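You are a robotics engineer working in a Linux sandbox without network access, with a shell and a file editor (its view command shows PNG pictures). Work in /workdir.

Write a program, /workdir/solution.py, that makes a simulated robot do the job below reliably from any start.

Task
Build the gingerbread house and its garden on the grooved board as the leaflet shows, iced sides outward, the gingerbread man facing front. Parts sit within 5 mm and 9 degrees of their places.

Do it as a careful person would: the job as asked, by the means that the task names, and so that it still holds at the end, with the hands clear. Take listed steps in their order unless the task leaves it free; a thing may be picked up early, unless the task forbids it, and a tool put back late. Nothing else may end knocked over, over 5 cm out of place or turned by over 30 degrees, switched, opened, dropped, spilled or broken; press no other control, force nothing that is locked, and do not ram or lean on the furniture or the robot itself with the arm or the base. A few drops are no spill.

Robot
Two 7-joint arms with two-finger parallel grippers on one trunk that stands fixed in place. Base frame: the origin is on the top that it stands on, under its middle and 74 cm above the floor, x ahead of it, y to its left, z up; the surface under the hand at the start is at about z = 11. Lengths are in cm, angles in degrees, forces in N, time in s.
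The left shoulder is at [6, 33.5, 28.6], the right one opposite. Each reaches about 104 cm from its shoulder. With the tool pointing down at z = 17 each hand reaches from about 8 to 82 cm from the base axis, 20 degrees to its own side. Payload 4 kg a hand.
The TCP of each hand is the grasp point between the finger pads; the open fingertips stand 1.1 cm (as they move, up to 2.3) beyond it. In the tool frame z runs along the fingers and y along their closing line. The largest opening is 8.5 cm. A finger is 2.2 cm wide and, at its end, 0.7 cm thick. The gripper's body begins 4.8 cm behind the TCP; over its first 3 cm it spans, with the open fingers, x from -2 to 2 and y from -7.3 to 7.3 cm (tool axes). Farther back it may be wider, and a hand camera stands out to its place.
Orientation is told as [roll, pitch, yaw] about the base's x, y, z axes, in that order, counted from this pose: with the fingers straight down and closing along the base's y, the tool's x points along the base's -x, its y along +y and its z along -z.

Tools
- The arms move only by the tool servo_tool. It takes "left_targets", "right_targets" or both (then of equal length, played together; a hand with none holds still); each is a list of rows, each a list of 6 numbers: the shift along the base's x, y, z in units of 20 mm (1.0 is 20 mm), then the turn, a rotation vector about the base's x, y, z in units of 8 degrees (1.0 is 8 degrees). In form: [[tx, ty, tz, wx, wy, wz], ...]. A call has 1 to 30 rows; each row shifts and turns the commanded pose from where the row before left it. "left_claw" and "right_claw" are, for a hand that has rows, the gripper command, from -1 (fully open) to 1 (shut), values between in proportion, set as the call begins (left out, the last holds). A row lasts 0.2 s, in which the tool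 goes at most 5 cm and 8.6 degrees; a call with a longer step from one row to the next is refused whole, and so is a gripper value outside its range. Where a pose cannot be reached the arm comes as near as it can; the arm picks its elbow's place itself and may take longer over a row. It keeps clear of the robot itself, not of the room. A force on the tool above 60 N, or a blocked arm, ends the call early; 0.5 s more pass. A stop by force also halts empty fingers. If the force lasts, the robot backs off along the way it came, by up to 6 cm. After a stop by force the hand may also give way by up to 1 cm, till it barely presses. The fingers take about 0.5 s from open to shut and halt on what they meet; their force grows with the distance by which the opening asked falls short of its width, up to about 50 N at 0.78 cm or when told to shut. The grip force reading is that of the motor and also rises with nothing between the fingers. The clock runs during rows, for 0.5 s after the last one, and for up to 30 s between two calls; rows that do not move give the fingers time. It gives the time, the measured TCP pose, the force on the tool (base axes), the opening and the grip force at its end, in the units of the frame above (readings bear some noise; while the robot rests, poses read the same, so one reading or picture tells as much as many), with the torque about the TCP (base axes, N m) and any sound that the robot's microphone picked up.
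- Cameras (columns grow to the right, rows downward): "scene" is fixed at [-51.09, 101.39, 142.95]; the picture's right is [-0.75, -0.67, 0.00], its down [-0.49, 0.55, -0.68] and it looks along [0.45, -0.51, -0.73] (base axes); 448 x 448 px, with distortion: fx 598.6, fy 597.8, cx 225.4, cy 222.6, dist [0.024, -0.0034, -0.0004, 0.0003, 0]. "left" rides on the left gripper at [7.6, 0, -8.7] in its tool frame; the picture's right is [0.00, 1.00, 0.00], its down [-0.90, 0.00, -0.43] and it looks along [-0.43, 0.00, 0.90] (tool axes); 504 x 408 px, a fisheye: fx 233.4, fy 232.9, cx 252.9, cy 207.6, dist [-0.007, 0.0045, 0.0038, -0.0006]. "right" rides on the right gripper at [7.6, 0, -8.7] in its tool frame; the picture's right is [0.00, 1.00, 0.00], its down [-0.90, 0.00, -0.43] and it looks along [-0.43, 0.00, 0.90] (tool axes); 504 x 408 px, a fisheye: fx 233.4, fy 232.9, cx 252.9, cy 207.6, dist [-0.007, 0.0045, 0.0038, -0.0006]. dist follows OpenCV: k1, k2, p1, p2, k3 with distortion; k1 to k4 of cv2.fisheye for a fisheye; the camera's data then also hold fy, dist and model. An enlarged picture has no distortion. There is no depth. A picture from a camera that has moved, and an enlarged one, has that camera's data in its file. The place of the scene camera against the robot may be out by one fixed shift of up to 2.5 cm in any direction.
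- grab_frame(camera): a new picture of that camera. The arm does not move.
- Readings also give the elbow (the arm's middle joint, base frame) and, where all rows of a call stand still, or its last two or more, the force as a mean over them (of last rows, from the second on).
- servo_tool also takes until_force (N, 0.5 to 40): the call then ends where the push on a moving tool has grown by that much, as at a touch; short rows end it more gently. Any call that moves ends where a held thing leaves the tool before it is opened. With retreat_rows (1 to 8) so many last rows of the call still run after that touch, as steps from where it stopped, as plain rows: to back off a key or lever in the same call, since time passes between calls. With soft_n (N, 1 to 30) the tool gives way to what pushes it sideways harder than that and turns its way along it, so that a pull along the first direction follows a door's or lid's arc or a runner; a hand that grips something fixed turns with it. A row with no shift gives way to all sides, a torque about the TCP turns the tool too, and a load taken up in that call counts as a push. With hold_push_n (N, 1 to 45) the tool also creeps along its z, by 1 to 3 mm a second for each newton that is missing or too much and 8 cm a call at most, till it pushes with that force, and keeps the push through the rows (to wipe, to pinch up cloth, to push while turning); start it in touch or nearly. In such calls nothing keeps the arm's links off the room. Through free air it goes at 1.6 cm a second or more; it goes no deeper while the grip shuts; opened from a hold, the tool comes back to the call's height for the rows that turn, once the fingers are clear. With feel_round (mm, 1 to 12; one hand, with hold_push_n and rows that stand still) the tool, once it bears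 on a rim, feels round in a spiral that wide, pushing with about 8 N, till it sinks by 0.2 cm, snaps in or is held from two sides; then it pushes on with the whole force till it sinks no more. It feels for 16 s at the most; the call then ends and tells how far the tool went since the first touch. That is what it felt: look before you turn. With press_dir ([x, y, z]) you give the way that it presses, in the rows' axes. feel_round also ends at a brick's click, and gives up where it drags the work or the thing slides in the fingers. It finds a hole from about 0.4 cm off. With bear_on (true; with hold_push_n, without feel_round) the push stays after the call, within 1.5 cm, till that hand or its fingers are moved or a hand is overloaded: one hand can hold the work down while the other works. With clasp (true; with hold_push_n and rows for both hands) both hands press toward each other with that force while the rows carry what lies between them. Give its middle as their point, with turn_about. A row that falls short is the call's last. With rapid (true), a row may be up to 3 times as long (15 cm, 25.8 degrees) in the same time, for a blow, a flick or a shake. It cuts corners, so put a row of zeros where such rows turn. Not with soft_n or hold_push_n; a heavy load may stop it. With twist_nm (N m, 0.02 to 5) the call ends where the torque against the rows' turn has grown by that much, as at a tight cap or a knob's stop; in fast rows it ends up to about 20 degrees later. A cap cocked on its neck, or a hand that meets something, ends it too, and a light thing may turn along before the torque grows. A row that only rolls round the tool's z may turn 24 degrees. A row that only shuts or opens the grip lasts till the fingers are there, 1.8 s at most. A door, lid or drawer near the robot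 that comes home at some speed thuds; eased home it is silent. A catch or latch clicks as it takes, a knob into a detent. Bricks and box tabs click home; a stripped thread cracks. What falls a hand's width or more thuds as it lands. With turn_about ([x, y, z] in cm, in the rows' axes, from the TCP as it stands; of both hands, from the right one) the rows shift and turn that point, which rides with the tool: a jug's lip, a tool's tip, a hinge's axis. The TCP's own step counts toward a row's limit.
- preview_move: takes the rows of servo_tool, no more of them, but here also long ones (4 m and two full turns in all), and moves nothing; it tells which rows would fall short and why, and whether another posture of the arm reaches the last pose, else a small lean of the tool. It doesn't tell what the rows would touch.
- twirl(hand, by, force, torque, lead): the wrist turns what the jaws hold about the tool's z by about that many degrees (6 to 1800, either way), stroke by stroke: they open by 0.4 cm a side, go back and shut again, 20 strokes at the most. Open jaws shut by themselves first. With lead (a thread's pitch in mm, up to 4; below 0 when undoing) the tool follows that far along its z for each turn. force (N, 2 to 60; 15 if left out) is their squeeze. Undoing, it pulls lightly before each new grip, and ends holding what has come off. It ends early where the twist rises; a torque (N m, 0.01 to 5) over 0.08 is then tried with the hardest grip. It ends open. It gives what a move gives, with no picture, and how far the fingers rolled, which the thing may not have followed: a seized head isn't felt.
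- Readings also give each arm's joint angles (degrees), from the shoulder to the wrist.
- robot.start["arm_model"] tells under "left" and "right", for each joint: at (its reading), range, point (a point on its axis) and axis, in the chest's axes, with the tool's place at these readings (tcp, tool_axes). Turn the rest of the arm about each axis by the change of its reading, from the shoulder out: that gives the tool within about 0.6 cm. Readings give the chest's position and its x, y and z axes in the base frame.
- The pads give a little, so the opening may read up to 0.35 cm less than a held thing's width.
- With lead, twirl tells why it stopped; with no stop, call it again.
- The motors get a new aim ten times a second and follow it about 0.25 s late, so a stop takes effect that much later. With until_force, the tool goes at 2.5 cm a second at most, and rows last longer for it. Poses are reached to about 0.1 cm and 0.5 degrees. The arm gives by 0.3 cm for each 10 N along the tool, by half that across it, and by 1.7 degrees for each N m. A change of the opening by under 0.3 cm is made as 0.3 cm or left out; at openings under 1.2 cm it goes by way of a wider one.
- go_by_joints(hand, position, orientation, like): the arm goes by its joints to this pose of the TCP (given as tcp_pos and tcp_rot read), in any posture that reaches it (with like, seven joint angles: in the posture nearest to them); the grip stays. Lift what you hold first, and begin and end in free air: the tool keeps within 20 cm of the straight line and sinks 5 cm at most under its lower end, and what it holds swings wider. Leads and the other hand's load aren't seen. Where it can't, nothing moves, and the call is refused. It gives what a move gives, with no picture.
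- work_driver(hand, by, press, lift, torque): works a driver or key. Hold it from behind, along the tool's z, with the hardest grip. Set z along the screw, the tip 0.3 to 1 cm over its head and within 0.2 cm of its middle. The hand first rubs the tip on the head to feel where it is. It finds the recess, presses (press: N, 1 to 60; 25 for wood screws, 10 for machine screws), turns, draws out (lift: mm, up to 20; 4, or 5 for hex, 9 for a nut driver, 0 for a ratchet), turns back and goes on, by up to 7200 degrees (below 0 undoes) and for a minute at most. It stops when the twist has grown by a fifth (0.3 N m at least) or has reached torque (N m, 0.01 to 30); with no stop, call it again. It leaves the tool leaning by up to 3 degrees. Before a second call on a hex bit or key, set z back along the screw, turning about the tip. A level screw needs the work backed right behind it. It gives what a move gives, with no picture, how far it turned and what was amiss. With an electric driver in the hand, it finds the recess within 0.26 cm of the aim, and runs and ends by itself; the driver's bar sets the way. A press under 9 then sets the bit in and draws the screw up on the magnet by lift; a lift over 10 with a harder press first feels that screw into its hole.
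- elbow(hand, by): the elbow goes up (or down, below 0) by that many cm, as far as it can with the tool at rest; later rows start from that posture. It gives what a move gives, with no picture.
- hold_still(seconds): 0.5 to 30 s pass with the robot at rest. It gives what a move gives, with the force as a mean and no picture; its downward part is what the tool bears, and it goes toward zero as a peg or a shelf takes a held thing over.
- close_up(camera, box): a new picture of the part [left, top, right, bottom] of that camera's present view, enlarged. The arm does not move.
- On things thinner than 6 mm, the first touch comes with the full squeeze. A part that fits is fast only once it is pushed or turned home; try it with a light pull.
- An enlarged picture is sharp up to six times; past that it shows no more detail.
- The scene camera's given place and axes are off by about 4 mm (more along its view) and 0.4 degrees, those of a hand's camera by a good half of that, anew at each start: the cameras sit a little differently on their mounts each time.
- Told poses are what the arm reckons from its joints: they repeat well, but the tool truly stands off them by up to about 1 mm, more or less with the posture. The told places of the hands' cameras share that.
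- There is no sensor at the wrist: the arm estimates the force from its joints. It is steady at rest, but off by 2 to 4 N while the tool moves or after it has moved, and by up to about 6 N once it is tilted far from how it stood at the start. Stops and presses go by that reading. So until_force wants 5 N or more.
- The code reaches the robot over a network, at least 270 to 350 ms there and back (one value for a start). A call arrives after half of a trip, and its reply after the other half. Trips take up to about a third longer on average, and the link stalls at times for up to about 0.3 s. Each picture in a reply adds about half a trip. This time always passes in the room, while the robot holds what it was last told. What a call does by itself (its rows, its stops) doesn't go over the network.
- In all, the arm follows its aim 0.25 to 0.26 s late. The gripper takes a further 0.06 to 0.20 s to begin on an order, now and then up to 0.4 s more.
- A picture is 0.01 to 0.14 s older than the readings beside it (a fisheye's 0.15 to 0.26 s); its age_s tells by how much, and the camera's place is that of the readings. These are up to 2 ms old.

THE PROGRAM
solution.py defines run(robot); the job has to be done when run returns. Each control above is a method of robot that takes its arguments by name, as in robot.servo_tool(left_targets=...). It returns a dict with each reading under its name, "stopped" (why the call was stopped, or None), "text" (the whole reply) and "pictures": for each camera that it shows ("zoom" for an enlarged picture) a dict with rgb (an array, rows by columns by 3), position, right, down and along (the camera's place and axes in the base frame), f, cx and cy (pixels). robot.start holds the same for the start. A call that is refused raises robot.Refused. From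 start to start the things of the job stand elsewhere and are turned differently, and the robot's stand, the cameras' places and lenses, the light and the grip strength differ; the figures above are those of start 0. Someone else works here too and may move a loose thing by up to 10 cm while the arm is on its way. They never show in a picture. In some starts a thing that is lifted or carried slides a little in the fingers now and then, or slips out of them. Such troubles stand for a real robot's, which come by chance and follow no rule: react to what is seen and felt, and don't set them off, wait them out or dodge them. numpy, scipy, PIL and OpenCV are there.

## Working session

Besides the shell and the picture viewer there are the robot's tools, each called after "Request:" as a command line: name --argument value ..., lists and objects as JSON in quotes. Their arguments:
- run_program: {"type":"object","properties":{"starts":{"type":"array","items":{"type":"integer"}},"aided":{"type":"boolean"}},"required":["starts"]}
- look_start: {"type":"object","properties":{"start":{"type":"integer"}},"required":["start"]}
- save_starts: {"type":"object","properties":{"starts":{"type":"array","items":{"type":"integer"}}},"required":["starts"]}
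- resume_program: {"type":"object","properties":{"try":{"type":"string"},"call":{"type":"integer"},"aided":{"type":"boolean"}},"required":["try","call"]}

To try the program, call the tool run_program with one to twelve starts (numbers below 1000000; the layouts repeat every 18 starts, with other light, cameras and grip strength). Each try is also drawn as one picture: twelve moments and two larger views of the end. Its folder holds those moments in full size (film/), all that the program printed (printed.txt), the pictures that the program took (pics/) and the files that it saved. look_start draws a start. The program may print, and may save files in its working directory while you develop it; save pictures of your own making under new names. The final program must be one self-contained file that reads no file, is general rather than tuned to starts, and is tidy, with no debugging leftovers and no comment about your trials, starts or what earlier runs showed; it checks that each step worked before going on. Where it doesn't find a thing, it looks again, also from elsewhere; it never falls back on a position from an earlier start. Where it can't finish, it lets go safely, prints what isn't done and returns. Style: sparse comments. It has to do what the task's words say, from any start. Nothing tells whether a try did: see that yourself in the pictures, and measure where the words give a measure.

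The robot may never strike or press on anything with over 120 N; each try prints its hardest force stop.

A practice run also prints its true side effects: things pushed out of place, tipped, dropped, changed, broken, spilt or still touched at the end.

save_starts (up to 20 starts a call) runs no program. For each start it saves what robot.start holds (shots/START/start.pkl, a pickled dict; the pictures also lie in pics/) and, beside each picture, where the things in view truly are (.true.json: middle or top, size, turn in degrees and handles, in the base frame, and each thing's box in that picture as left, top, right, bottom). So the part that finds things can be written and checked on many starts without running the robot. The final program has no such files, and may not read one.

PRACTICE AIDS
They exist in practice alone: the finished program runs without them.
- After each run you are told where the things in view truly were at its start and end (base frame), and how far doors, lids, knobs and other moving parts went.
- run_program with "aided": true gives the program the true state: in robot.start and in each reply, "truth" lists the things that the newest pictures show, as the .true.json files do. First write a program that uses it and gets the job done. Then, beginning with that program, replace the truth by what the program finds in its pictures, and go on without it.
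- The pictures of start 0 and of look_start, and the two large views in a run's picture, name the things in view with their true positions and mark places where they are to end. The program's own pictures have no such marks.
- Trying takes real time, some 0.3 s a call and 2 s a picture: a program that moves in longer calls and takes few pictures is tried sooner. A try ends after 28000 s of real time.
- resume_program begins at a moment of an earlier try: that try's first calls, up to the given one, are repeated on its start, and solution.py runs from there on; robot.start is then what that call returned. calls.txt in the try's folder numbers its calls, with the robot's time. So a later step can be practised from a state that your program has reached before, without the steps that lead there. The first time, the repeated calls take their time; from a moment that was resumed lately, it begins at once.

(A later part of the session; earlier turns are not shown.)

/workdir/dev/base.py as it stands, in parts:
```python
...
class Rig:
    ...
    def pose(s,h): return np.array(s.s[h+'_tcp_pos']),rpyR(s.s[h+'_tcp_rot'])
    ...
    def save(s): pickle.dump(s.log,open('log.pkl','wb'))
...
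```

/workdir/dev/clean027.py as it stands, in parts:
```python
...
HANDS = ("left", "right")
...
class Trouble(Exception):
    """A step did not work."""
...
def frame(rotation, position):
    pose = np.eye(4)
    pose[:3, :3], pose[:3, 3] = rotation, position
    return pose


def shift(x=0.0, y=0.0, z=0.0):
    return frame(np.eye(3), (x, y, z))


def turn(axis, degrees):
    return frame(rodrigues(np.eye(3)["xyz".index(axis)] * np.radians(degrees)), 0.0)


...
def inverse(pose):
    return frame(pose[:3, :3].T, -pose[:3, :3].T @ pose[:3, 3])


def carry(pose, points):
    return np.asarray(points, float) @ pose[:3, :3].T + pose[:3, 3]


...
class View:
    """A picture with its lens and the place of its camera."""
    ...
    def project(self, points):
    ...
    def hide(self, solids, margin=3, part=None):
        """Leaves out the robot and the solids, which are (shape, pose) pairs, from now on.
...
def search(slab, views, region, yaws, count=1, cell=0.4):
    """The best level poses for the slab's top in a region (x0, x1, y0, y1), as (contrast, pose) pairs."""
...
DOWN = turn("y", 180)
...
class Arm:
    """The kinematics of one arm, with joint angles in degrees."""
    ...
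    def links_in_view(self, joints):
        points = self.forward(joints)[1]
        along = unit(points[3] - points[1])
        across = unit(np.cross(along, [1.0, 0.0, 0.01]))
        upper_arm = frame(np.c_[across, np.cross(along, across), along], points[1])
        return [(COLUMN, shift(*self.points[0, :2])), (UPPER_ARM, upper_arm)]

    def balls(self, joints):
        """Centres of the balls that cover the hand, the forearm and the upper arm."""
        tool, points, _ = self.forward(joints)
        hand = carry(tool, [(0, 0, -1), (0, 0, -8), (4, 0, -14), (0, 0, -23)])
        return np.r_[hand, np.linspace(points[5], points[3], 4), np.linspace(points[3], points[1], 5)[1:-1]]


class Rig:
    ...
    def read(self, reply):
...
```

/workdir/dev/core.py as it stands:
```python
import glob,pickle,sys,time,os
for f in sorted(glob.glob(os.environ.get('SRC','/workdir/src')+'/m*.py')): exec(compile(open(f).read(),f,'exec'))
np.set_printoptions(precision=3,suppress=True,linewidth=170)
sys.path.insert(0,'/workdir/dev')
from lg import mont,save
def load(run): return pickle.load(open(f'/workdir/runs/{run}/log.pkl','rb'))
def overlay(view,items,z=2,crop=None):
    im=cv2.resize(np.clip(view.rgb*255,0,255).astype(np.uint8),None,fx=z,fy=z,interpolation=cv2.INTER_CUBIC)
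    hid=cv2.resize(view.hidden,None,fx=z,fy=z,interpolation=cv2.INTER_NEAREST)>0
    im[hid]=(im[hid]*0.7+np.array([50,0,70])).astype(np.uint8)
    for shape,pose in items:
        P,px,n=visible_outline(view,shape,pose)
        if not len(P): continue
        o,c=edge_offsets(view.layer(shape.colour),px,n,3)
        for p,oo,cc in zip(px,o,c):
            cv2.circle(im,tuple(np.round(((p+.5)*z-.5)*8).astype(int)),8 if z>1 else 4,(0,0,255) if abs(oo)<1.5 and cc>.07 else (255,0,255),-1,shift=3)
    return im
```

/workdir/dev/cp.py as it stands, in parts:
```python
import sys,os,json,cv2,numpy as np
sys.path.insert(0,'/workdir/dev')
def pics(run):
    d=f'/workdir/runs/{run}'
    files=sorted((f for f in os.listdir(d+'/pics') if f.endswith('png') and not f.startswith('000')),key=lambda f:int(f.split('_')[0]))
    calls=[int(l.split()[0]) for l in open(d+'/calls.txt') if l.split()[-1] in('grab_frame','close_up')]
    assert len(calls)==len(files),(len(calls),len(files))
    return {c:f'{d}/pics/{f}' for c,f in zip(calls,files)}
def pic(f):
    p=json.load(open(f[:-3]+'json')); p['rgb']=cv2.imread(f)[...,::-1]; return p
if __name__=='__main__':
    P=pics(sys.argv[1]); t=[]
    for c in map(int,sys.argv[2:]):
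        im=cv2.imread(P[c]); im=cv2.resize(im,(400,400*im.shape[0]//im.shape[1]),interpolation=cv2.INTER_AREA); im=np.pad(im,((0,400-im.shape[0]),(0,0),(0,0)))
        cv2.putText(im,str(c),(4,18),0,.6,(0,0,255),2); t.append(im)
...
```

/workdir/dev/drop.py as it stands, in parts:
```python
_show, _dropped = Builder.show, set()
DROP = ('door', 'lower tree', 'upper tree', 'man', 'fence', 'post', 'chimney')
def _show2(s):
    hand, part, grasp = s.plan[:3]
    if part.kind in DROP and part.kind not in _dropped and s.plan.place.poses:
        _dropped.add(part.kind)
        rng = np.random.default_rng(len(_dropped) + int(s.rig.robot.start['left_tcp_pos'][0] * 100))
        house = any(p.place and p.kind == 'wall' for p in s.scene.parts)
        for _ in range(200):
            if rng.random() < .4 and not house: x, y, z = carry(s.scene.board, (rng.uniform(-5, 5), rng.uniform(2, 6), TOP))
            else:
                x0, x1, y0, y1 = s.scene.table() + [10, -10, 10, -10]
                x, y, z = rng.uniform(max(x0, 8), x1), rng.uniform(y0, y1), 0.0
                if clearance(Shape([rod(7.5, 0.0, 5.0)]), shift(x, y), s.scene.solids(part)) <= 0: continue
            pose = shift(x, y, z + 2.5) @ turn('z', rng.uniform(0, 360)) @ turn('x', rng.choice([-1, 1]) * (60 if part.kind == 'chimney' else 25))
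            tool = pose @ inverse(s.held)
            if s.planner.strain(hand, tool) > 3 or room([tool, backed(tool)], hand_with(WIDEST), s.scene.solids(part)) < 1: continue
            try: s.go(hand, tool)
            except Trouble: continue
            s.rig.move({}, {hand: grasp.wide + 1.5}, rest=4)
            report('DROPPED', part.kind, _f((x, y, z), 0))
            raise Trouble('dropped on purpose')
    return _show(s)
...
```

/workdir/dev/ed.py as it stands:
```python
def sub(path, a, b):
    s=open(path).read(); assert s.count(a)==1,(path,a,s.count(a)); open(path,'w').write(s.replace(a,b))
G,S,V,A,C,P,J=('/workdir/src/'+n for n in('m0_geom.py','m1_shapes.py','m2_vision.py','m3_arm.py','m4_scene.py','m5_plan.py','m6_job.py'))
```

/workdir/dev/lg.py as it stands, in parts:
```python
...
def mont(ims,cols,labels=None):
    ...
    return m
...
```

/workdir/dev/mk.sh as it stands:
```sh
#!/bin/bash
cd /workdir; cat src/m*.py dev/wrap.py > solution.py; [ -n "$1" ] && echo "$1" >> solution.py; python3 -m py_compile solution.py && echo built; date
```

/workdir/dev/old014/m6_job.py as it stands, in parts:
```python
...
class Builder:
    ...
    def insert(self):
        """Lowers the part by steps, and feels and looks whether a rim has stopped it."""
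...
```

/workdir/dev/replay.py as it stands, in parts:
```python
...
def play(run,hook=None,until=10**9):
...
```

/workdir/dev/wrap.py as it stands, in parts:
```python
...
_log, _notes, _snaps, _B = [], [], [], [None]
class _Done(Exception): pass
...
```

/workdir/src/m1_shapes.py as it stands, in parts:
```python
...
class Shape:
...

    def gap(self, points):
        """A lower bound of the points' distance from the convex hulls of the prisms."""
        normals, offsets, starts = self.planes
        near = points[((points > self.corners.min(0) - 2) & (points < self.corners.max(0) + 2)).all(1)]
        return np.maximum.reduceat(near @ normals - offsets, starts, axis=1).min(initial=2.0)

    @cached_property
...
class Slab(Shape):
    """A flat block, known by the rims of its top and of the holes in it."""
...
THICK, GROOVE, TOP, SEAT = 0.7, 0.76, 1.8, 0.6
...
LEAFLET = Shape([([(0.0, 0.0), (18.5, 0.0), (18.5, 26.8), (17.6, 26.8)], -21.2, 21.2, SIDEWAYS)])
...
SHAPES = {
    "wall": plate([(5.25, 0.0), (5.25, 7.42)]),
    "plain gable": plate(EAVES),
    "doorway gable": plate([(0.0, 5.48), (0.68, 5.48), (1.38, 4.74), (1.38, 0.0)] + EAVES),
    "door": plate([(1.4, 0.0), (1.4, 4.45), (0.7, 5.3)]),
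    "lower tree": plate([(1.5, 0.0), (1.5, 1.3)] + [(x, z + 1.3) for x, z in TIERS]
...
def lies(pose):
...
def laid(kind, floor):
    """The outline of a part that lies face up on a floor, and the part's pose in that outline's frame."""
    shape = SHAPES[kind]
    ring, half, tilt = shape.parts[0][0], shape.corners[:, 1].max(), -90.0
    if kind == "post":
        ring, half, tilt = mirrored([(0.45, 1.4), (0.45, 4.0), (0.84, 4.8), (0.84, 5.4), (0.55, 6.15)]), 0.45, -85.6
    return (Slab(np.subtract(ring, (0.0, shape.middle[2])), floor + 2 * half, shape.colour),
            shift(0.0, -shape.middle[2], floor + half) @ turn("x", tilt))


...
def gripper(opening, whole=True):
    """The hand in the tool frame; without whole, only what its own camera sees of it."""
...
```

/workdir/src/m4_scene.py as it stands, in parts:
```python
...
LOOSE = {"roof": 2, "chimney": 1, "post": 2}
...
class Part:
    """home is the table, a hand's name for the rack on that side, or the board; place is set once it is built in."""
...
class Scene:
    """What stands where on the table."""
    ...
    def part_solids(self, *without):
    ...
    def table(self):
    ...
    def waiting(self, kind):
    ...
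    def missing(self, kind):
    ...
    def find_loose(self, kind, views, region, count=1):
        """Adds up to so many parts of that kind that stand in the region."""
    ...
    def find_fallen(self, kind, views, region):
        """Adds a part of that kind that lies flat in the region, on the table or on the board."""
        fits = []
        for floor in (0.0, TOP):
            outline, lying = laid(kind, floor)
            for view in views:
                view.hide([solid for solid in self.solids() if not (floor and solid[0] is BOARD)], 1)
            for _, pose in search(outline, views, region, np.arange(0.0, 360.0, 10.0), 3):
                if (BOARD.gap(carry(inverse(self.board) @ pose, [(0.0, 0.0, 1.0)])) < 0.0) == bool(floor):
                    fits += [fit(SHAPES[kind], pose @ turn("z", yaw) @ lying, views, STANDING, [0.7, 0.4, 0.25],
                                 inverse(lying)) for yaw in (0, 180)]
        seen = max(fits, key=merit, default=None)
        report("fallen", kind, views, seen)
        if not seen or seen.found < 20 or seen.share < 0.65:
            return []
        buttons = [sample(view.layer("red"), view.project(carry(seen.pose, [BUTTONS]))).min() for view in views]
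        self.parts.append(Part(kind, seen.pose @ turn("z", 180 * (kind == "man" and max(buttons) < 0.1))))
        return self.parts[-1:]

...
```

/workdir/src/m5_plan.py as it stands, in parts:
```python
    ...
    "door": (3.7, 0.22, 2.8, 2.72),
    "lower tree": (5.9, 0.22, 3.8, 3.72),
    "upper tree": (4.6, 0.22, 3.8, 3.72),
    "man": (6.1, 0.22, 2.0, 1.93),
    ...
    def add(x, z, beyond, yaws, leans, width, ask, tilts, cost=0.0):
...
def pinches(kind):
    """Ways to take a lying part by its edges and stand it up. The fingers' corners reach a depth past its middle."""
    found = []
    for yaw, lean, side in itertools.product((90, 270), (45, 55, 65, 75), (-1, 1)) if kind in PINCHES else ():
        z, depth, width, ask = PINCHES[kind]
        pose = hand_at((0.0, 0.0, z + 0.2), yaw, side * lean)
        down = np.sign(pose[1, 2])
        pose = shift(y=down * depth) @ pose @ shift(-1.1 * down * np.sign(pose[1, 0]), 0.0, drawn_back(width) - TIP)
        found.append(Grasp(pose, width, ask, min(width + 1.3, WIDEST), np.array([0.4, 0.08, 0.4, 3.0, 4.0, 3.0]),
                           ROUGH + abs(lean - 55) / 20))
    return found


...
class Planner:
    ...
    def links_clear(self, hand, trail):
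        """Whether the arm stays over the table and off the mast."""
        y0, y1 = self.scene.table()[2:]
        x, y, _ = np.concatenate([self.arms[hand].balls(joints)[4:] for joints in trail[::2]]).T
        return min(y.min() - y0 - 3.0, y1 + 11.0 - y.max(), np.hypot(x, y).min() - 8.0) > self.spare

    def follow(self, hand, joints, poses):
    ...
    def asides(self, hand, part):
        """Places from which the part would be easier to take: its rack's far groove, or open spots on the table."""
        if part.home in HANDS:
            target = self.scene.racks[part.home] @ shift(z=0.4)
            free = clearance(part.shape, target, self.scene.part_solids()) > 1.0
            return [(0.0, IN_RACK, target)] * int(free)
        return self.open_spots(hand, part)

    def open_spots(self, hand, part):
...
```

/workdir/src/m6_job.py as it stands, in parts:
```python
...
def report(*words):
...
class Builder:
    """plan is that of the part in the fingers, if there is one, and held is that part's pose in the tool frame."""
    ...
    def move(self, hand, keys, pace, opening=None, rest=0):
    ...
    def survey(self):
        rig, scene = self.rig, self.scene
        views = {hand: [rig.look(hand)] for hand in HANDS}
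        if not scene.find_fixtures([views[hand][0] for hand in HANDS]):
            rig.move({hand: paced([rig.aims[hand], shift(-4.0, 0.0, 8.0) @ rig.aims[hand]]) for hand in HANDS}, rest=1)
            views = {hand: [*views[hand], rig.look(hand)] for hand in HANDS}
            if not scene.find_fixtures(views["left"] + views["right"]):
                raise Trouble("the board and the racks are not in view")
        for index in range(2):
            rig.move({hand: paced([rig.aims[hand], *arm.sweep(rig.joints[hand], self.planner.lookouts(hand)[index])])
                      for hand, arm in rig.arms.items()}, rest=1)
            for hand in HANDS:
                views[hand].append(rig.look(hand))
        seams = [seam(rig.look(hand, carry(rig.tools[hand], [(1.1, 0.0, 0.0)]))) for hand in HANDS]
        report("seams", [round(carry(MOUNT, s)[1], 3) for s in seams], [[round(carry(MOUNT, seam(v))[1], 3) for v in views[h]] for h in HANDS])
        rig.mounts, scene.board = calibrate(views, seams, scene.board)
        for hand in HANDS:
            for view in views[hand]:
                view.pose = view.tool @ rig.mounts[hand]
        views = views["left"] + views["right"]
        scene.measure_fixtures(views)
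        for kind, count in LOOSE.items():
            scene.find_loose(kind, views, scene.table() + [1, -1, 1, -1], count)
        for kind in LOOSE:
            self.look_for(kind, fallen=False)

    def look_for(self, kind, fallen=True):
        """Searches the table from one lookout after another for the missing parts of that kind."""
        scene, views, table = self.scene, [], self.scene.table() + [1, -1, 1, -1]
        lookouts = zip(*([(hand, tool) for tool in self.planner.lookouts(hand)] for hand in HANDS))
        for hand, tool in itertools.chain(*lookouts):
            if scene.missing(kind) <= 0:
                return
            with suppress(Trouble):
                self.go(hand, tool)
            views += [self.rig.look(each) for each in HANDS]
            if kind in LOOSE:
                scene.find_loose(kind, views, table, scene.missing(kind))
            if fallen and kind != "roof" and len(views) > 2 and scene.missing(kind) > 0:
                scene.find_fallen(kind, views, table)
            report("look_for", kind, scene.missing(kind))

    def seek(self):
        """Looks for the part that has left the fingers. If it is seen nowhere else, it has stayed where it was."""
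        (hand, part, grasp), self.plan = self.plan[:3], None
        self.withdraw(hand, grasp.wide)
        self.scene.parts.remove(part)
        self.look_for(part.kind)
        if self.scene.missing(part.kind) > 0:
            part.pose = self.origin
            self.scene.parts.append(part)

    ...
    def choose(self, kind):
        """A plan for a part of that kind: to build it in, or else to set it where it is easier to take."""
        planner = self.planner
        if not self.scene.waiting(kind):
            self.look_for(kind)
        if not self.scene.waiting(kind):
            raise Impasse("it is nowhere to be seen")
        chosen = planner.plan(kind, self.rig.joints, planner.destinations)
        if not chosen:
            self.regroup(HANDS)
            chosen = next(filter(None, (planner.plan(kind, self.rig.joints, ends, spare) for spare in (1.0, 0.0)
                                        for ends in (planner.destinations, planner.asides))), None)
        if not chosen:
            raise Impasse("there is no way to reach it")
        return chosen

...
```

```bash
cd /workdir; for s in 0 9 11; do echo "== $s"; awk '/DROPPED man/{f=1} /DROPPED fence/{f=0} f' runs/033_start$s/notes.txt | grep -v -E "register|again|near " | cut -c1-170 | cut -d' ' -f1,3- | head -24; done; echo; grep -h trouble runs/033_*/notes.txt | cut -d' ' -f3- | sort | uniq -c
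```

```text
== 0
280 DROPPED man (43 -1 2)
280 trouble dropped on purpose
285 look_for man 1
288 fallen man 4 views 134/157 at (43.6 -0.7 2.2) z(1.00 0.00 0.00) T gingerbre(0.03 -0.00 0.04) y1 t90 red (-0.02 0.09 0.08 0.03)
288 look_for man 0
292 plan == man right g(0.0 2.4 6.3) z(-0.00 -0.91 -0.42) at (44 -1) to (50.2 12.8) j(21 10 -0 82 -0 88 -21)
294 fallen man 1 views 64/73 at (43.7 -0.8 2.1) z(1.00 0.02 0.00) T gingerbre(-0.01 -0.08 0.05) y-0 t90 red (0.26)
294 trouble it has been moved
299 plan == man right g(-0.0 -2.4 6.3) z(0.00 0.91 -0.42) at (44 -1) to (50.2 12.8) j(22 10 2 82 -0 88 -20)
301 fallen man 1 views 66/73 at (43.7 -0.8 2.1) z(1.00 0.02 0.00) T gingerbre(-0.00 -0.13 0.05) y-0 t90 red (0.25)
303 fallen man 1 views 66/73 at (43.7 -0.8 2.1) z(1.00 0.02 0.00) T gingerbre(0.01 -0.14 0.05) y-0 t90 red (0.35)
305 grip 2.00 5.1N F(-0.6 -3.0 -0.4) 
309 inspect 62/94 (0.03 1.03 -0.12)(8.6 0.2 -1.5) sd(0.04 0.06 0.03) T gingerbre(-0.01 0.15 0.35) y1 t65 g2.00/5.2
311 steer (0.02 -0.02 -0.02)(0.1 -0.2 -0.1) F(-1.2 -2.5 -0.5) 
313 plan == man right g(0.0 0.0 7.8) z(-0.00 -0.00 -1.00) at (50 -49) to (4.2 -6.0) j(27 51 10 105 54 61 30)
315 sighted 12/53
317 sighted 14/58
317 trouble it is gone
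320 look_for man 1
323 fallen man 4 views 90/97 at (50.1 -48.3 0.3) z(0.05 -1.00 -0.00) T gingerbre(-0.01 -0.12 0.05) y0 t90 red (-0.01 -0.09 0.03 0.09)
323 look_for man 0
327 plan == fence right g(-0.4 0.0 4.4) z(0.37 0.00 -0.93) at (29 -31) to (8.5 -10.8) j(24 10 4 82 -0 88 -20)
331 sighted 41/45
333 grip 0.72 4.1N F(-1.4 -2.5 -0.1) 
== 9
277 DROPPED man (42 12 2)
277 trouble dropped on purpose
282 look_for man 1
285 fallen man 4 views 104/130 at (41.5 11.9 2.1) z(-0.94 -0.33 0.00) T gingerbre(0.06 0.09 0.05) y177 t90 red (-0.01 0.00 0.01 -0.02)
285 look_for man 0
289 plan == fence right g(-0.3 0.0 4.5) z(0.26 0.00 -0.97) at (28 -20) to (8.5 -10.8) j(24 10 3 82 -0 88 -20)
293 sighted 51/52
295 grip 0.67 3.9N F(1.2 0.1 0.5) 
== 11
297 DROPPED man (42 4 2)
297 trouble dropped on purpose
302 look_for man 1
305 fallen man 4 views 162/186 at (41.9 3.4 2.1) z(0.62 -0.79 -0.00) T gingerbre(0.12 0.05 0.05) y180 t90 red (-0.00 0.01 0.01 0.01)
305 look_for man 0
309 plan == man right g(0.0 2.3 6.7) z(-0.00 -0.82 -0.57) at (42 3) to (1.1 -23.5) j(21 10 0 82 -0 88 -21)
311 fallen man 1 views 59/64 at (42.0 3.3 2.1) z(0.61 -0.79 0.00) T gingerbre(0.05 0.01 0.05) y-180 t90 red (0.01)
313 fallen man 1 views 66/81 at (42.0 3.3 2.1) z(0.61 -0.79 0.00) T gingerbre(0.04 -0.01 0.05) y-180 t90 red (0.01)
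315 grip 1.99 5.8N F(2.1 3.5 0.1) 
320 inspect 50/104 (-0.01 -0.08 -0.02)(-1.8 -0.3 -1.7) sd(0.04 0.05 0.03) T gingerbre(0.01 -0.10 -0.04) y1 t55 g1.99/5.1
322 steer (0.03 -0.03 -0.00)(-0.4 -0.2 0.1) F(-1.2 4.5 1.5) 
324 plan == man right g(0.0 0.0 7.8) z(-0.00 -0.00 -1.00) at (14 8) to (4.2 -6.0) j(45 55 0 86 -38 82 -28)
326 sighted 51/54
328 sighted 52/57
330 grip 2.03 4.5N F(0.9 -0.6 3.3) 
334 inspect 55/74 (0.08 0.07 0.09)(-0.3 -0.5 0.0) sd(0.03 0.07 0.04) T gingerbre(-0.16 -0.09 -0.15) y1 t0 g2.03/4.2
337 hover 47/75 (0.04 -0.07 0.06)(-0.0 -0.0 0.2) sd(0.02 0.04 0.05) T gingerbre(-0.21 -0.07 -0.02) y0 t0 g2.03/5.1 L51
338 steer (0.01 -0.06 0.01)(0.0 -0.1 0.0) F(0.7 0.4 0.3) 
339 steer (-0.02 -0.05 0.03)(0.0 -0.1 0.0) F(0.6 0.1 2.4) 
340 steer (-0.03 -0.02 0.05)(0.0 -0.1 0.0) F(-0.1 0.0 2.7) 
340 miss (0.0, 0.0)
341 steer (0.01 -0.04 0.05)(0.1 -0.0 0.0) F(0.8 0.4 -0.7) 
342 steer (0.01 -0.03 0.02)(0.0 -0.1 0.0) F(1.3 0.7 0.1) 
343 steer (-0.00 -0.03 -0.03)(0.0 -0.1 0.0) F(1.5 1.0 1.2) 

     23 trouble dropped on purpose
      6 trouble it has been moved
      4 trouble it is gone
      2 trouble it is not whole between the fingers
      2 trouble the hand fell short
```

```bash
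cd /workdir; cat > dev/z4.py <<'E'
from replay import *
import core
ims=[];names=[]
for run in ('033_start0','033_start9','033_start11'):
    got=[]
    def hook(tag,*a):
        if tag=='fallen' and a[0]=='post' and not got:
            got.append(1); r=[t for n,k,q in core._log[::-1] for t in (q.get('truth') or []) if 'post' in t['name'] and t['tilt']>45][0]; print(run,r)
            for v in a[1]:
                im=overlay(v,[(SHAPES['post'],a[2].pose)],6); c=v.project(np.array([r['centre']]))[0]*6
                ims.append(cv2.getRectSubPix(im,(360,360),tuple(map(float,c)))); names.append(run[4:])
            raise core._Done()
    play(run,hook)
save('dev/a.png',mont(ims,4,names))
E
time python3 dev/z4.py
```

```text
diverged at 15 servo_tool grab_frame
placed 0
diverged at 15 servo_tool grab_frame
placed 0
diverged at 15 servo_tool grab_frame
placed 0Traceback (most recent call last):
  File "/workdir/dev/z4.py", line 14, in <module>
    save('dev/a.png',mont(ims,4,names))
                     ~~~~^^^^^^^^^^^^^
  File "/workdir/dev/lg.py", line 3, in mont
    H=max(i.shape[0] for i in ims); W=max(i.shape[1] for i in ims)
ValueError: max() iterable argument is empty

real	0m16.449s
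user	0m16.093s
sys	0m0.248s
```

```bash
cd /workdir; cat > dev/z4.py <<'E'
from core import *
from cp import pics,pic
import core,pickle
def scene(run,call):
    d=load(run); sn=[s for s in d['snaps'] if s['call']<=call][-1]
    arms={h:Arm(h,d['start']) for h in HANDS}; sc=Scene(arms); sc.board,sc.leaflet,sc.racks=sn['board'],sn['leaflet'],sn['racks']
    sc.parts=[Part(k,p,h) for k,p,h,_ in sn['parts']]
    return d,sn,arms,sc
def views(run,d,sn,arms,calls):
    P=pics(run); out=[]
    for c in calls:
        h=d['log'][c-1][1]['camera']; v=View(pic(P[c]),sn['mounts'][h]); r=next(r for n,k,r in d['log'][:c][::-1] if 'left_tcp_pos' in r)
        tools={e:frame(Rotation.from_euler('xyz',r[e+'_tcp_rot'],degrees=True).as_matrix(),r[e+'_tcp_pos'])@DOWN for e in HANDS}; tools[h]=v.tool
        v.own=[(gripper(round(r[e+'_opening'],1),e!=h),tools[e]) for e in HANDS]+[l for e in HANDS for l in arms[e].links_in_view(np.array(r[e+'_joint angles']))]
        out.append(v)
    return out
def case(run,kind,n=4):
    notes=open(f'runs/{run}/notes.txt').read().splitlines(); call=[int(l.split()[0]) for l in notes if 'DROPPED '+kind in l][0]
    d,sn,arms,sc=scene(run,call); calls=[i+1 for i,e in enumerate(d['log']) if i>=call and e[0]=='grab_frame'][:n]
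    plan=[l for l in notes if 'plan ==' in l and int(l.split()[0])<call][-1]; xy=np.array(plan.split(' at (')[1].split(')')[0].split(),float)
    sc.parts.remove(min((p for p in sc.parts if p.kind==kind),key=lambda p:np.linalg.norm(p.pose[:2,3]-xy)))
    truth=[t for e in d['log'][call:calls[-1]][::-1] for t in (e[2].get('truth') or []) if kind.split()[0] in t['name'] and t['tilt']>45]
    return sc,views(run,d,sn,arms,calls),truth[0] if truth else None
if __name__=='__main__':
    ims=[];names=[]
    for run in ('033_start0','033_start9','033_start11'):
        sc,vs,t=case(run,'post'); print(t)
        got=[]; Scene.find_fallen.__globals__['report']=lambda *a: got.append(a[3])
        sc.find_fallen('post',vs,sc.table()); s=got[0]; print(s.found,s.expected,carry(s.pose,SHAPES['post'].middle))
        for v in vs:
            v.hide(sc.part_solids(),1); im=overlay(v,[(SHAPES['post'],s.pose)],6); c=v.project(np.array([t['centre']]))[0]*6
            ims.append(cv2.getRectSubPix(im,(360,360),tuple(map(float,c)))); names.append(run[4:])
    save('dev/a.png',mont(ims,4,names))
E
python3 dev/z4.py; grep -h -B3 -E "it is gone|not whole|fell short" runs/033_*/notes.txt | cut -c1-150 | cut -d' ' -f1,3-
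```

```text
{'name': 'candy post', 'centre': [40.6, 0.6, 2.5], 'size': [1.7, 1.7, 6.3], 'yaw': 144.0, 'tilt': 85, 'foot_top_z': [1.2, 3.8]}
30 87 [40.514  0.552  2.49 ]
{'name': 'candy post', 'centre': [37.0, 16.2, 2.5], 'size': [1.7, 1.7, 6.3], 'yaw': 77.0, 'tilt': 85, 'foot_top_z': [1.1, 3.9]}
31 67 [33.838 14.818  2.494]
{'name': 'candy post', 'centre': [39.5, 4.3, 2.5], 'size': [1.7, 1.7, 6.3], 'yaw': -39.0, 'tilt': 85, 'foot_top_z': [1.3, 3.7]}
27 88 [39.738  4.398  2.493]
315 sighted 12/53
315 again (0.00 0.00 0.00)(0.0 0.0 0.0)
317 sighted 14/58
317 trouble it is gone
--
472 sighted 0/42
472 again (0.00 0.00 0.00)(0.0 0.0 0.0)
474 sighted 0/40
474 trouble it is gone
--
227 again (0.04 0.00 -0.03)(0.0 -0.3 -0.0) T upper tre(0.04 0.03 0.05) y180 t90
229 fallen upper tree 1 views 120/128 at (42.9 10.3 2.1) z(1.00 0.01 0.00) T upper tre(0.04 0.00 0.06) y180 t90 red (0.01)
229 near (-0.00 0.01 0.03)(0.0 0.1 0.0) T upper tre(0.04 0.00 0.06) y180 t90
232 trouble the hand fell short
--
239 again (0.02 -0.01 -0.03)(-0.0 -0.2 -0.0) T upper tre(0.03 0.04 0.05) y179 t90
241 fallen upper tree 1 views 122/128 at (42.9 10.3 2.1) z(1.00 0.01 0.00) T upper tre(-0.00 -0.02 0.06) y180 t90 red (0.01)
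241 near (0.03 0.01 0.05)(0.0 0.2 0.0) T upper tre(-0.00 -0.02 0.06) y180 t90
244 trouble the hand fell short
--
491 sighted 0/42
491 again (0.00 0.00 0.00)(0.0 0.0 0.0)
493 sighted 0/39
493 trouble it is gone
--
285 sighted 0/36
285 again (0.00 0.00 0.00)(0.0 0.0 0.0)
287 sighted 0/40
287 trouble it is gone
--
447 grip 1.47 0.2N F(-0.7 0.1 0.3) 
453 grip 1.47 0.1N F(-0.3 -0.9 0.8) 
459 grip 1.41 0.1N F(-1.0 0.3 0.1) 
461 trouble it is not whole between the fingers
--
519 grip 1.47 0.0N F(-1.0 0.4 -0.3) 
525 grip 1.47 0.2N F(-0.3 0.2 0.6) 
531 grip 1.41 0.1N F(0.4 -0.4 -0.6) 
533 trouble it is not whole between the fingers
```

View /workdir/dev/a.png

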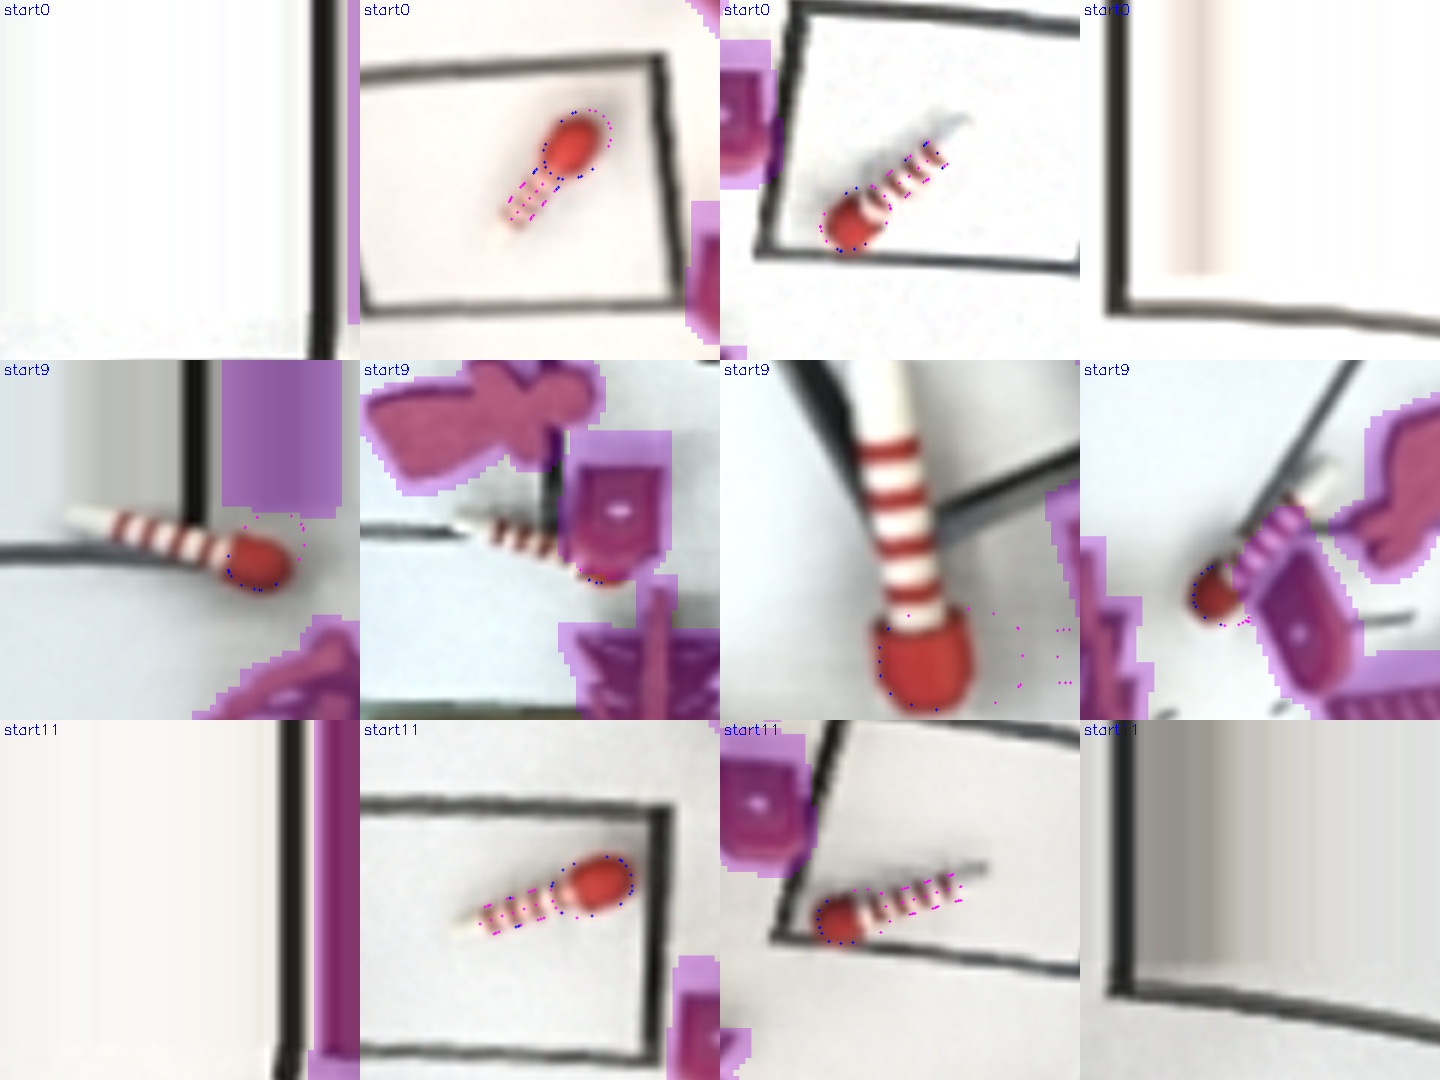

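```bash
cd /workdir; python3 - <<'E'
import glob,re
for f in sorted(glob.glob('runs/033_*/notes.txt')):
    on=False
    for l in open(f):
        m=re.match(r'(\d+) \d+s plan == (.*?) (left|right) g\(\S+ (\S+) ',l)
        if m:
            on=abs(float(m[4]))>1.5
            if on: print('\n'+f[5:16],m[2],l.split(' z(')[1][:17],end=' | ')
        elif on and ' grip ' in l: print(' '.join(l.split()[3:5]),end=' ')
        elif on and ' inspect ' in l: print(re.sub(r' sd\(.*?\)| T [a-z ]+','',l.split('inspect')[1].strip()),end=' ')
        elif on and ' steer ' in l: print('F'+l.split('F(')[1].split()[2],end=' ')
        elif on and 'trouble' in l: print(l.split('trouble')[1].strip(),end=' ')
E
python3 - <<'E'
import sys; sys.path.insert(0,'/workdir/dev')
from core import *
for run in ('033_start9','033_start11'):
    L=load(run)['log']
    for l in open(f'/workdir/runs/{run}/notes.txt'):
        if 'fell short' in l:
            i=int(l.split()[0])-3; print(); print(L[i][2]['text'][-420:]); break
E
```

```text
033_start0/ door 0.00 0.82 -0.57)  | 2.81 1.5N 2.81 4.8N 43/67 (-0.04 0.05 -0.11)(0.8 1.1 -1.7)(-0.01 -0.08 -0.02) y2 t55 g2.81/5.3 F0.5) 
033_start0/ lower tree 0.00 0.82 -0.57)  | 3.76 1.4N 3.73 2.4N 112/141 (-0.05 0.13 -0.12)(0.7 0.4 -1.7)(-0.05 -0.10 0.02) y1 t54 g3.73/2.7 F-1.7) 
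033_start0/ upper tree 0.00 0.97 -0.26)  | 3.80 0.9N 3.80 1.2N 3.73 3.7N 85/126 (0.01 0.37 -0.19)(1.2 -0.2 -0.3)(-0.06 0.19 0.03) y180 t74 g3.73/2.5 F-2.3) 
033_start0/ man -0.00 -0.91 -0.42 | it has been moved 
033_start0/ man 0.00 0.91 -0.42)  | 2.00 5.1N 62/94 (0.03 1.03 -0.12)(8.6 0.2 -1.5)(-0.01 0.15 0.35) y1 t65 g2.00/5.2 F-0.5) 
033_start0/ fence 0.00 0.71 -0.71)  | 7.20 0.0N 7.20 3.3N 91/100 (0.00 -0.03 0.01)(0.8 -0.1 0.7)(-0.11 0.01 -0.04) y180 t45 g7.20/3.4 F1.6) 
033_start11 door 0.00 0.82 -0.57)  | 2.79 2.2N 51/68 (0.02 0.12 -0.07)(0.7 -0.7 1.3)(-0.09 -0.04 -0.04) y179 t55 g2.79/2.1 F0.3) 
033_start11 lower tree 0.00 0.82 -0.57)  | 3.80 0.7N 3.76 0.4N 3.72 1.8N 102/141 (0.08 0.05 -0.06)(1.0 -0.6 -1.1)(-0.09 -0.04 0.01) y180 t54 g3.76/1.2 F0.4) 
033_start11 upper tree 0.00 0.82 -0.57)  | the hand fell short 
033_start11 upper tree 0.00 0.82 -0.57)  | the hand fell short 
033_start11 upper tree 0.00 0.97 -0.26)  | 3.80 1.9N 98/116 (0.00 0.58 -0.22)(3.4 -0.1 0.1)(-0.05 0.18 0.14) y180 t72 g3.76/0.8 F-0.1) 
033_start11 man -0.00 -0.82 -0.57 | 1.99 5.8N 50/104 (-0.01 -0.08 -0.02)(-1.8 -0.3 -1.7)(0.01 -0.10 -0.04) y1 t55 g1.99/5.1 F1.5) 
033_start11 fence 0.00 0.82 -0.57)  | 7.20 2.9N 59/92 (-0.05 -0.04 0.30)(1.3 1.8 2.6)(-0.01 -0.08 -0.21) y-1 t55 g7.20/2.3 F0.5) 
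033_start2/ door 0.00 0.82 -0.57)  | 2.81 1.5N 2.81 4.1N 54/69 (0.23 0.03 0.23)(0.4 -2.9 -0.2)(-0.15 -0.05 -0.01) y-2 t55 g2.81/4.1 F0.2) 
033_start2/ fence 0.00 0.82 -0.57)  | 7.19 2.4N 56/92 (-0.11 -0.04 0.22)(-0.5 1.8 0.4)(0.02 -0.00 -0.04) y2 t55 g7.19/2.8 F1.3) 
033_start9/ door 0.00 0.82 -0.57)  | 2.79 1.9N 49/68 (-0.14 0.16 0.20)(0.8 2.3 -2.2)(0.07 -0.16 -0.04) y-177 t55 g2.79/2.3 F1.6) 
033_start9/ lower tree 0.00 0.82 -0.57)  | 3.76 1.3N 3.76 0.6N 3.72 2.4N 83/124 (0.03 0.16 0.24)(0.7 -0.1 -1.9)(0.01 -0.17 -0.05) y1 t55 g3.72/2.6 F2.2) 
033_start9/ upper tree 0.00 0.82 -0.57)  | 3.80 0.4N 3.72 2.0N 118/161 (0.02 0.09 -0.14)(0.8 -0.2 0.9)(-0.01 -0.21 0.01) y-1 t55 g3.72/2.2 F2.5) 
033_start9/ fence 0.00 0.82 -0.57)  | 7.20 0.8N 7.20 3.0N 69/95 (0.09 -0.05 0.13)(-0.2 -0.2 -0.9)(-0.09 -0.02 -0.01) y-179 t55 g7.20/3.4 F2.1) 
[2.0, 3.2, -1.0]
right_moment: [-0.26, 0.31, 0.3]
right_opening: 8.51
right_gripper_force: 0.0
right_joint angles: [15.1, -4.9, 3.9, 117.4, -37.7, 65.5, -85.6]
right_elbow: [2.71, -34.4, 70.51]
left joints allow a turn about the tool's z of: [50.0, -360.0]
the left forearm leant on something, up to 16 N
chest position: [-0.01, -0.01, 28.56]
chest axes: [[1.0, 0.0, 0.0004], [0.0, 1.0, 0.0001], [-0.0004, -0.0001, 1.0]]
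```

```bash
cd /workdir; cat > dev/z5.py <<'E'
from core import *
import re
res=[]
for f in sorted(glob.glob('runs/0[23]*/log.pkl')):
    d=pickle.load(open(f,'rb'))
    if not d.get('snaps'): continue
    sn=d['snaps'][0]; arms={h:Arm(h,d['start']) for h in HANDS}; N,O,_=LEAFLET.planes; best=(99,)
    for i,(n,k,r) in enumerate(d['log']):
        if 'left_joint angles' not in r: continue
        g={h:(carry(inverse(sn['leaflet']),arms[h].balls(np.array(r[h+'_joint angles']))[4:])@N-O).max(1).min() for h in HANDS}
        m=re.search(r'.*(leant|rammed|bumped|struck).*',r['text'])
        if m: print(f[5:17],i+1,m[0],{h:round(x,1) for h,x in g.items()})
        if i>12: best=min(best,(round(min(g.values()),1),i+1))
    res.append((best,f[5:17]))
print(sorted(res)[:14],len(res))
E
python3 dev/z5.py
```

```text
021_start43/ 228 the right wrist leant on something, up to 56 N {'left': np.float64(42.1), 'right': np.float64(49.4)}
021_start43/ 229 the right wrist leant on something, up to 8 N {'left': np.float64(42.1), 'right': np.float64(49.4)}
021_start43/ 230 the right wrist leant on something, up to 27 N {'left': np.float64(42.1), 'right': np.float64(49.4)}
021_start43/ 231 the right wrist leant on something, up to 6 N {'left': np.float64(42.1), 'right': np.float64(49.4)}
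021_start43/ 232 the right wrist leant on something, up to 18 N {'left': np.float64(42.1), 'right': np.float64(49.4)}
021_start43/ 233 the right wrist leant on something, up to 5 N {'left': np.float64(42.1), 'right': np.float64(49.4)}
021_start43/ 234 the right forearm leant on something, up to 20 N {'left': np.float64(42.1), 'right': np.float64(49.4)}
021_start43/ 236 the right forearm leant on something, up to 27 N {'left': np.float64(42.1), 'right': np.float64(49.4)}
021_start43/ 238 the right forearm leant on something, up to 25 N {'left': np.float64(42.1), 'right': np.float64(49.4)}Traceback (most recent call last):
  File "/workdir/dev/z5.py", line 10, in <module>
    g={h:(carry(inverse(sn['leaflet']),arms[h].balls(np.array(r[h+'_joint angles']))[4:])@N-O).max(1).min() for h in HANDS}
                        ~~^^^^^^^^^^^
KeyError: 'leaflet'
```

```bash
cd /workdir; sed -i "s/if not d.get('snaps'): continue/if not d.get('snaps') or d['snaps'][0].get('leaflet') is None or '021_start43' in f: continue/" dev/z5.py; python3 dev/z5.py | sed 's/np.float64//g'
```

```text
033_start11/ 230 the left forearm leant on something, up to 16 N {'left': (6.2), 'right': (50.7)}
033_start11/ 231 the left forearm leant on something, up to 17 N {'left': (6.2), 'right': (50.7)}
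033_start11/ 232 the left forearm leant on something, up to 17 N {'left': (6.7), 'right': (50.7)}
033_start11/ 242 the left forearm leant on something, up to 16 N {'left': (6.3), 'right': (50.8)}
033_start11/ 243 the left forearm leant on something, up to 18 N {'left': (6.3), 'right': (50.8)}
033_start11/ 244 the left forearm leant on something, up to 18 N {'left': (6.8), 'right': (50.8)}
[(((3.6), 263), '033_start11/'), (((6.0), 146), '033_start0/l'), (((8.1), 55), '033_start2/l'), (((8.7), 494), '025_start61/'), (((8.8), 431), '020_start25/'), (((8.8), 469), '026_start79/'), (((9.2), 194), '026_start62/'), (((9.2), 268), '020_start26/'), (((9.3), 191), '021_start44/'), (((10.0), 52), '033_start9/l'), (((10.3), 187), '020_start20/'), (((10.3), 199), '031_start302'), (((10.4), 201), '025_start56/'), (((11.4), 154), '020_start18/')] 57
```

```bash
cd /workdir/dev; python3 - <<'E'
from ed import *
sub(S,'''    def gap(self, points):
        """A lower bound of the points' distance from the convex hulls of the prisms."""
        normals, offsets, starts = self.planes
        near = points[((points > self.corners.min(0) - 2) & (points < self.corners.max(0) + 2)).all(1)]
        return np.maximum.reduceat(near @ normals - offsets, starts, axis=1).min(initial=2.0)
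''','''    def gap(self, points, most=2.0):
        """A lower bound of the points' distance from the convex hulls of the prisms."""
        normals, offsets, starts = self.planes
        near = points[((points > self.corners.min(0) - most) & (points < self.corners.max(0) + most)).all(1)]
        return np.maximum.reduceat(near @ normals - offsets, starts, axis=1).min(initial=most)
''')
sub(P,'''        """Whether the arm stays over the table and off the mast."""
        y0, y1 = self.scene.table()[2:]
        x, y, _ = np.concatenate([self.arms[hand].balls(joints)[4:] for joints in trail[::2]]).T
        return min(y.min() - y0 - 3.0, y1 + 11.0 - y.max(), np.hypot(x, y).min() - 8.0) > self.spare
''','''        """Whether the arm stays over the table, and off it, the mast and the leaflet."""
        y0, y1 = self.scene.table()[2:]
        balls = np.concatenate([self.arms[hand].balls(joints)[4:] for joints in [*trail[::2], trail[-1]]])
        x, y, z = balls.T
        return min(y.min() - y0 - 3.0, y1 + 11.0 - y.max(), z.min() - 9.0, np.hypot(x, y).min() - 8.0,
                   LEAFLET.gap(carry(inverse(self.scene.leaflet), balls), 10.0) - 7.5) > self.spare
''')
sub(S,'''    ring, half, tilt = shape.parts[0][0], shape.corners[:, 1].max(), -90.0
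    if kind == "post":
''','''    ring, half, tilt = shape.parts[0][0], shape.corners[:, 1].max(), -90.0
    if kind == "roof":
        return Slab(ring, floor + THICK, shape.colour), shift(z=floor)
    if kind == "post":
''')
sub(C,'''        if not seen or seen.found < 20 or seen.share < 0.65:''','''        if not seen or seen.found < 20 or seen.share < (0.25 if kind == "post" else 0.65):''')
sub(C,'max(buttons) < 0.1','max(buttons) < 0.06')
sub(P,'''    "lower tree": (5.9, 0.22, 3.8, 3.72),
    "upper tree": (4.6, 0.22, 3.8, 3.72),''','''    "lower tree": (5.9, 0.22, 3.8, 3.67),
    "upper tree": (4.6, 0.22, 3.8, 3.67),''')
sub(P,'(45, 55, 65, 75)','(45, 55, 65, 75, 90)')
sub(P,'np.array([0.4, 0.08, 0.4, 3.0, 4.0, 3.0])','np.array([0.2, 0.08, 0.2, 2.0, 0.4, 2.0])')
sub(P,'''        return self.open_spots(hand, part)
''','''        spots = self.open_spots(hand, part)
        sides = [laid(part.kind, 0.0)[1] @ turn("z", yaw) for yaw in (0, 180) if lies(part.pose)]
        return spots + [(cost + 15.0, place, pose @ side) for cost, place, pose in spots for side in sides]
''')
sub(J,'def look_for(self, kind, fallen=True):','def look_for(self, kind, fallen=False):')
sub(J,'''            if kind in LOOSE:
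                scene.find_loose(kind, views, table, scene.missing(kind))
            if fallen and kind != "roof" and len(views) > 2 and scene.missing(kind) > 0:
                scene.find_fallen(kind, views, table)
''','''            if not fallen:
                scene.find_loose(kind, views, table, scene.missing(kind))
            elif len(views) > 2:
                scene.find_fallen(kind, views, table)
''')
sub(J,'self.look_for(kind, fallen=False)','self.look_for(kind)')
sub(J,'self.look_for(part.kind)','self.look_for(part.kind, fallen=True)')
sub(J,'''        if not self.scene.waiting(kind):
            self.look_for(kind)
''','''        if not self.scene.waiting(kind) and kind in LOOSE:
            self.look_for(kind)
        if not self.scene.waiting(kind):
            self.look_for(kind, fallen=True)
''')
E
cd ..; SRC=dev/old032 timeout 280 python3 dev/u6.py "[6,7,14,1,13,17,16,10]" | sed -E 's/\[[0-9]+s\]//g; s/ [0-9]+s$//' > /tmp/a.txt; timeout 280 python3 dev/u6.py "[6,7,14,1,13,17,16,10]" | sed -E 's/\[[0-9]+s\]//g; s/ [0-9]+s$//' > /tmp/b.txt; wc -l /tmp/a.txt /tmp/b.txt; diff /tmp/a.txt /tmp/b.txt && echo same
```

```text
   8 /tmp/a.txt
   8 /tmp/b.txt
  16 total
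same
```

```bash
cd /workdir; python3 - <<'E'
import pickle
K={0:('chimney','man'),1:('post','fence'),2:('roof','door'),3:('man','post'),4:('door','lower tree'),5:('lower tree','man'),8:('upper tree','fence'),9:('fence','upper tree'),10:('wall','post'),11:('chimney','man'),12:('post','door'),13:('man','fence')}
T={round(pickle.load(open(f'shots/{s}/start.pkl','rb'))['left_tcp_pos'][0],2):k for s,k in K.items()}; assert len(T)==12
s=open('dev/drop.py').read()
s=s.replace("DROP = ('door', 'lower tree', 'upper tree', 'man', 'fence', 'post', 'chimney')",f"DROP = {T}\ndef _kinds(s): return DROP[min(DROP, key=lambda x: abs(x - s.rig.robot.start['left_tcp_pos'][0]))]")
s=s.replace("part.kind in DROP and","part.kind == _kinds(s)[0] and").replace("(60 if part.kind == 'chimney' else 25)","{'chimney': 60, 'roof': 10}.get(part.kind, 25)").replace("rng.random() < .4 and not house","False")
s+='''_aim = Builder.take_aim
def _aim2(s):
    hand, part, grasp = s.plan[:3]
    if part.kind == _kinds(s)[1] and part.kind not in _dropped:
        _dropped.add(part.kind)
        s.move(hand, [shift(-0.5, 0.3, 4.0) @ s.rig.aims[hand] @ turn('y', 5)], 0.3)
        s.rig.move({}, {hand: grasp.wide}, rest=4)
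        report('DROPPED', part.kind, 'in place')
        raise Trouble('dropped on purpose')
    return _aim(s)
Builder.take_aim = _aim2
'''
open('dev/drop2.py','w').write(s)
E
dev/mk.sh "$(cat dev/drop2.py)"
```

```text
built
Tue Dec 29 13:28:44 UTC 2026
```

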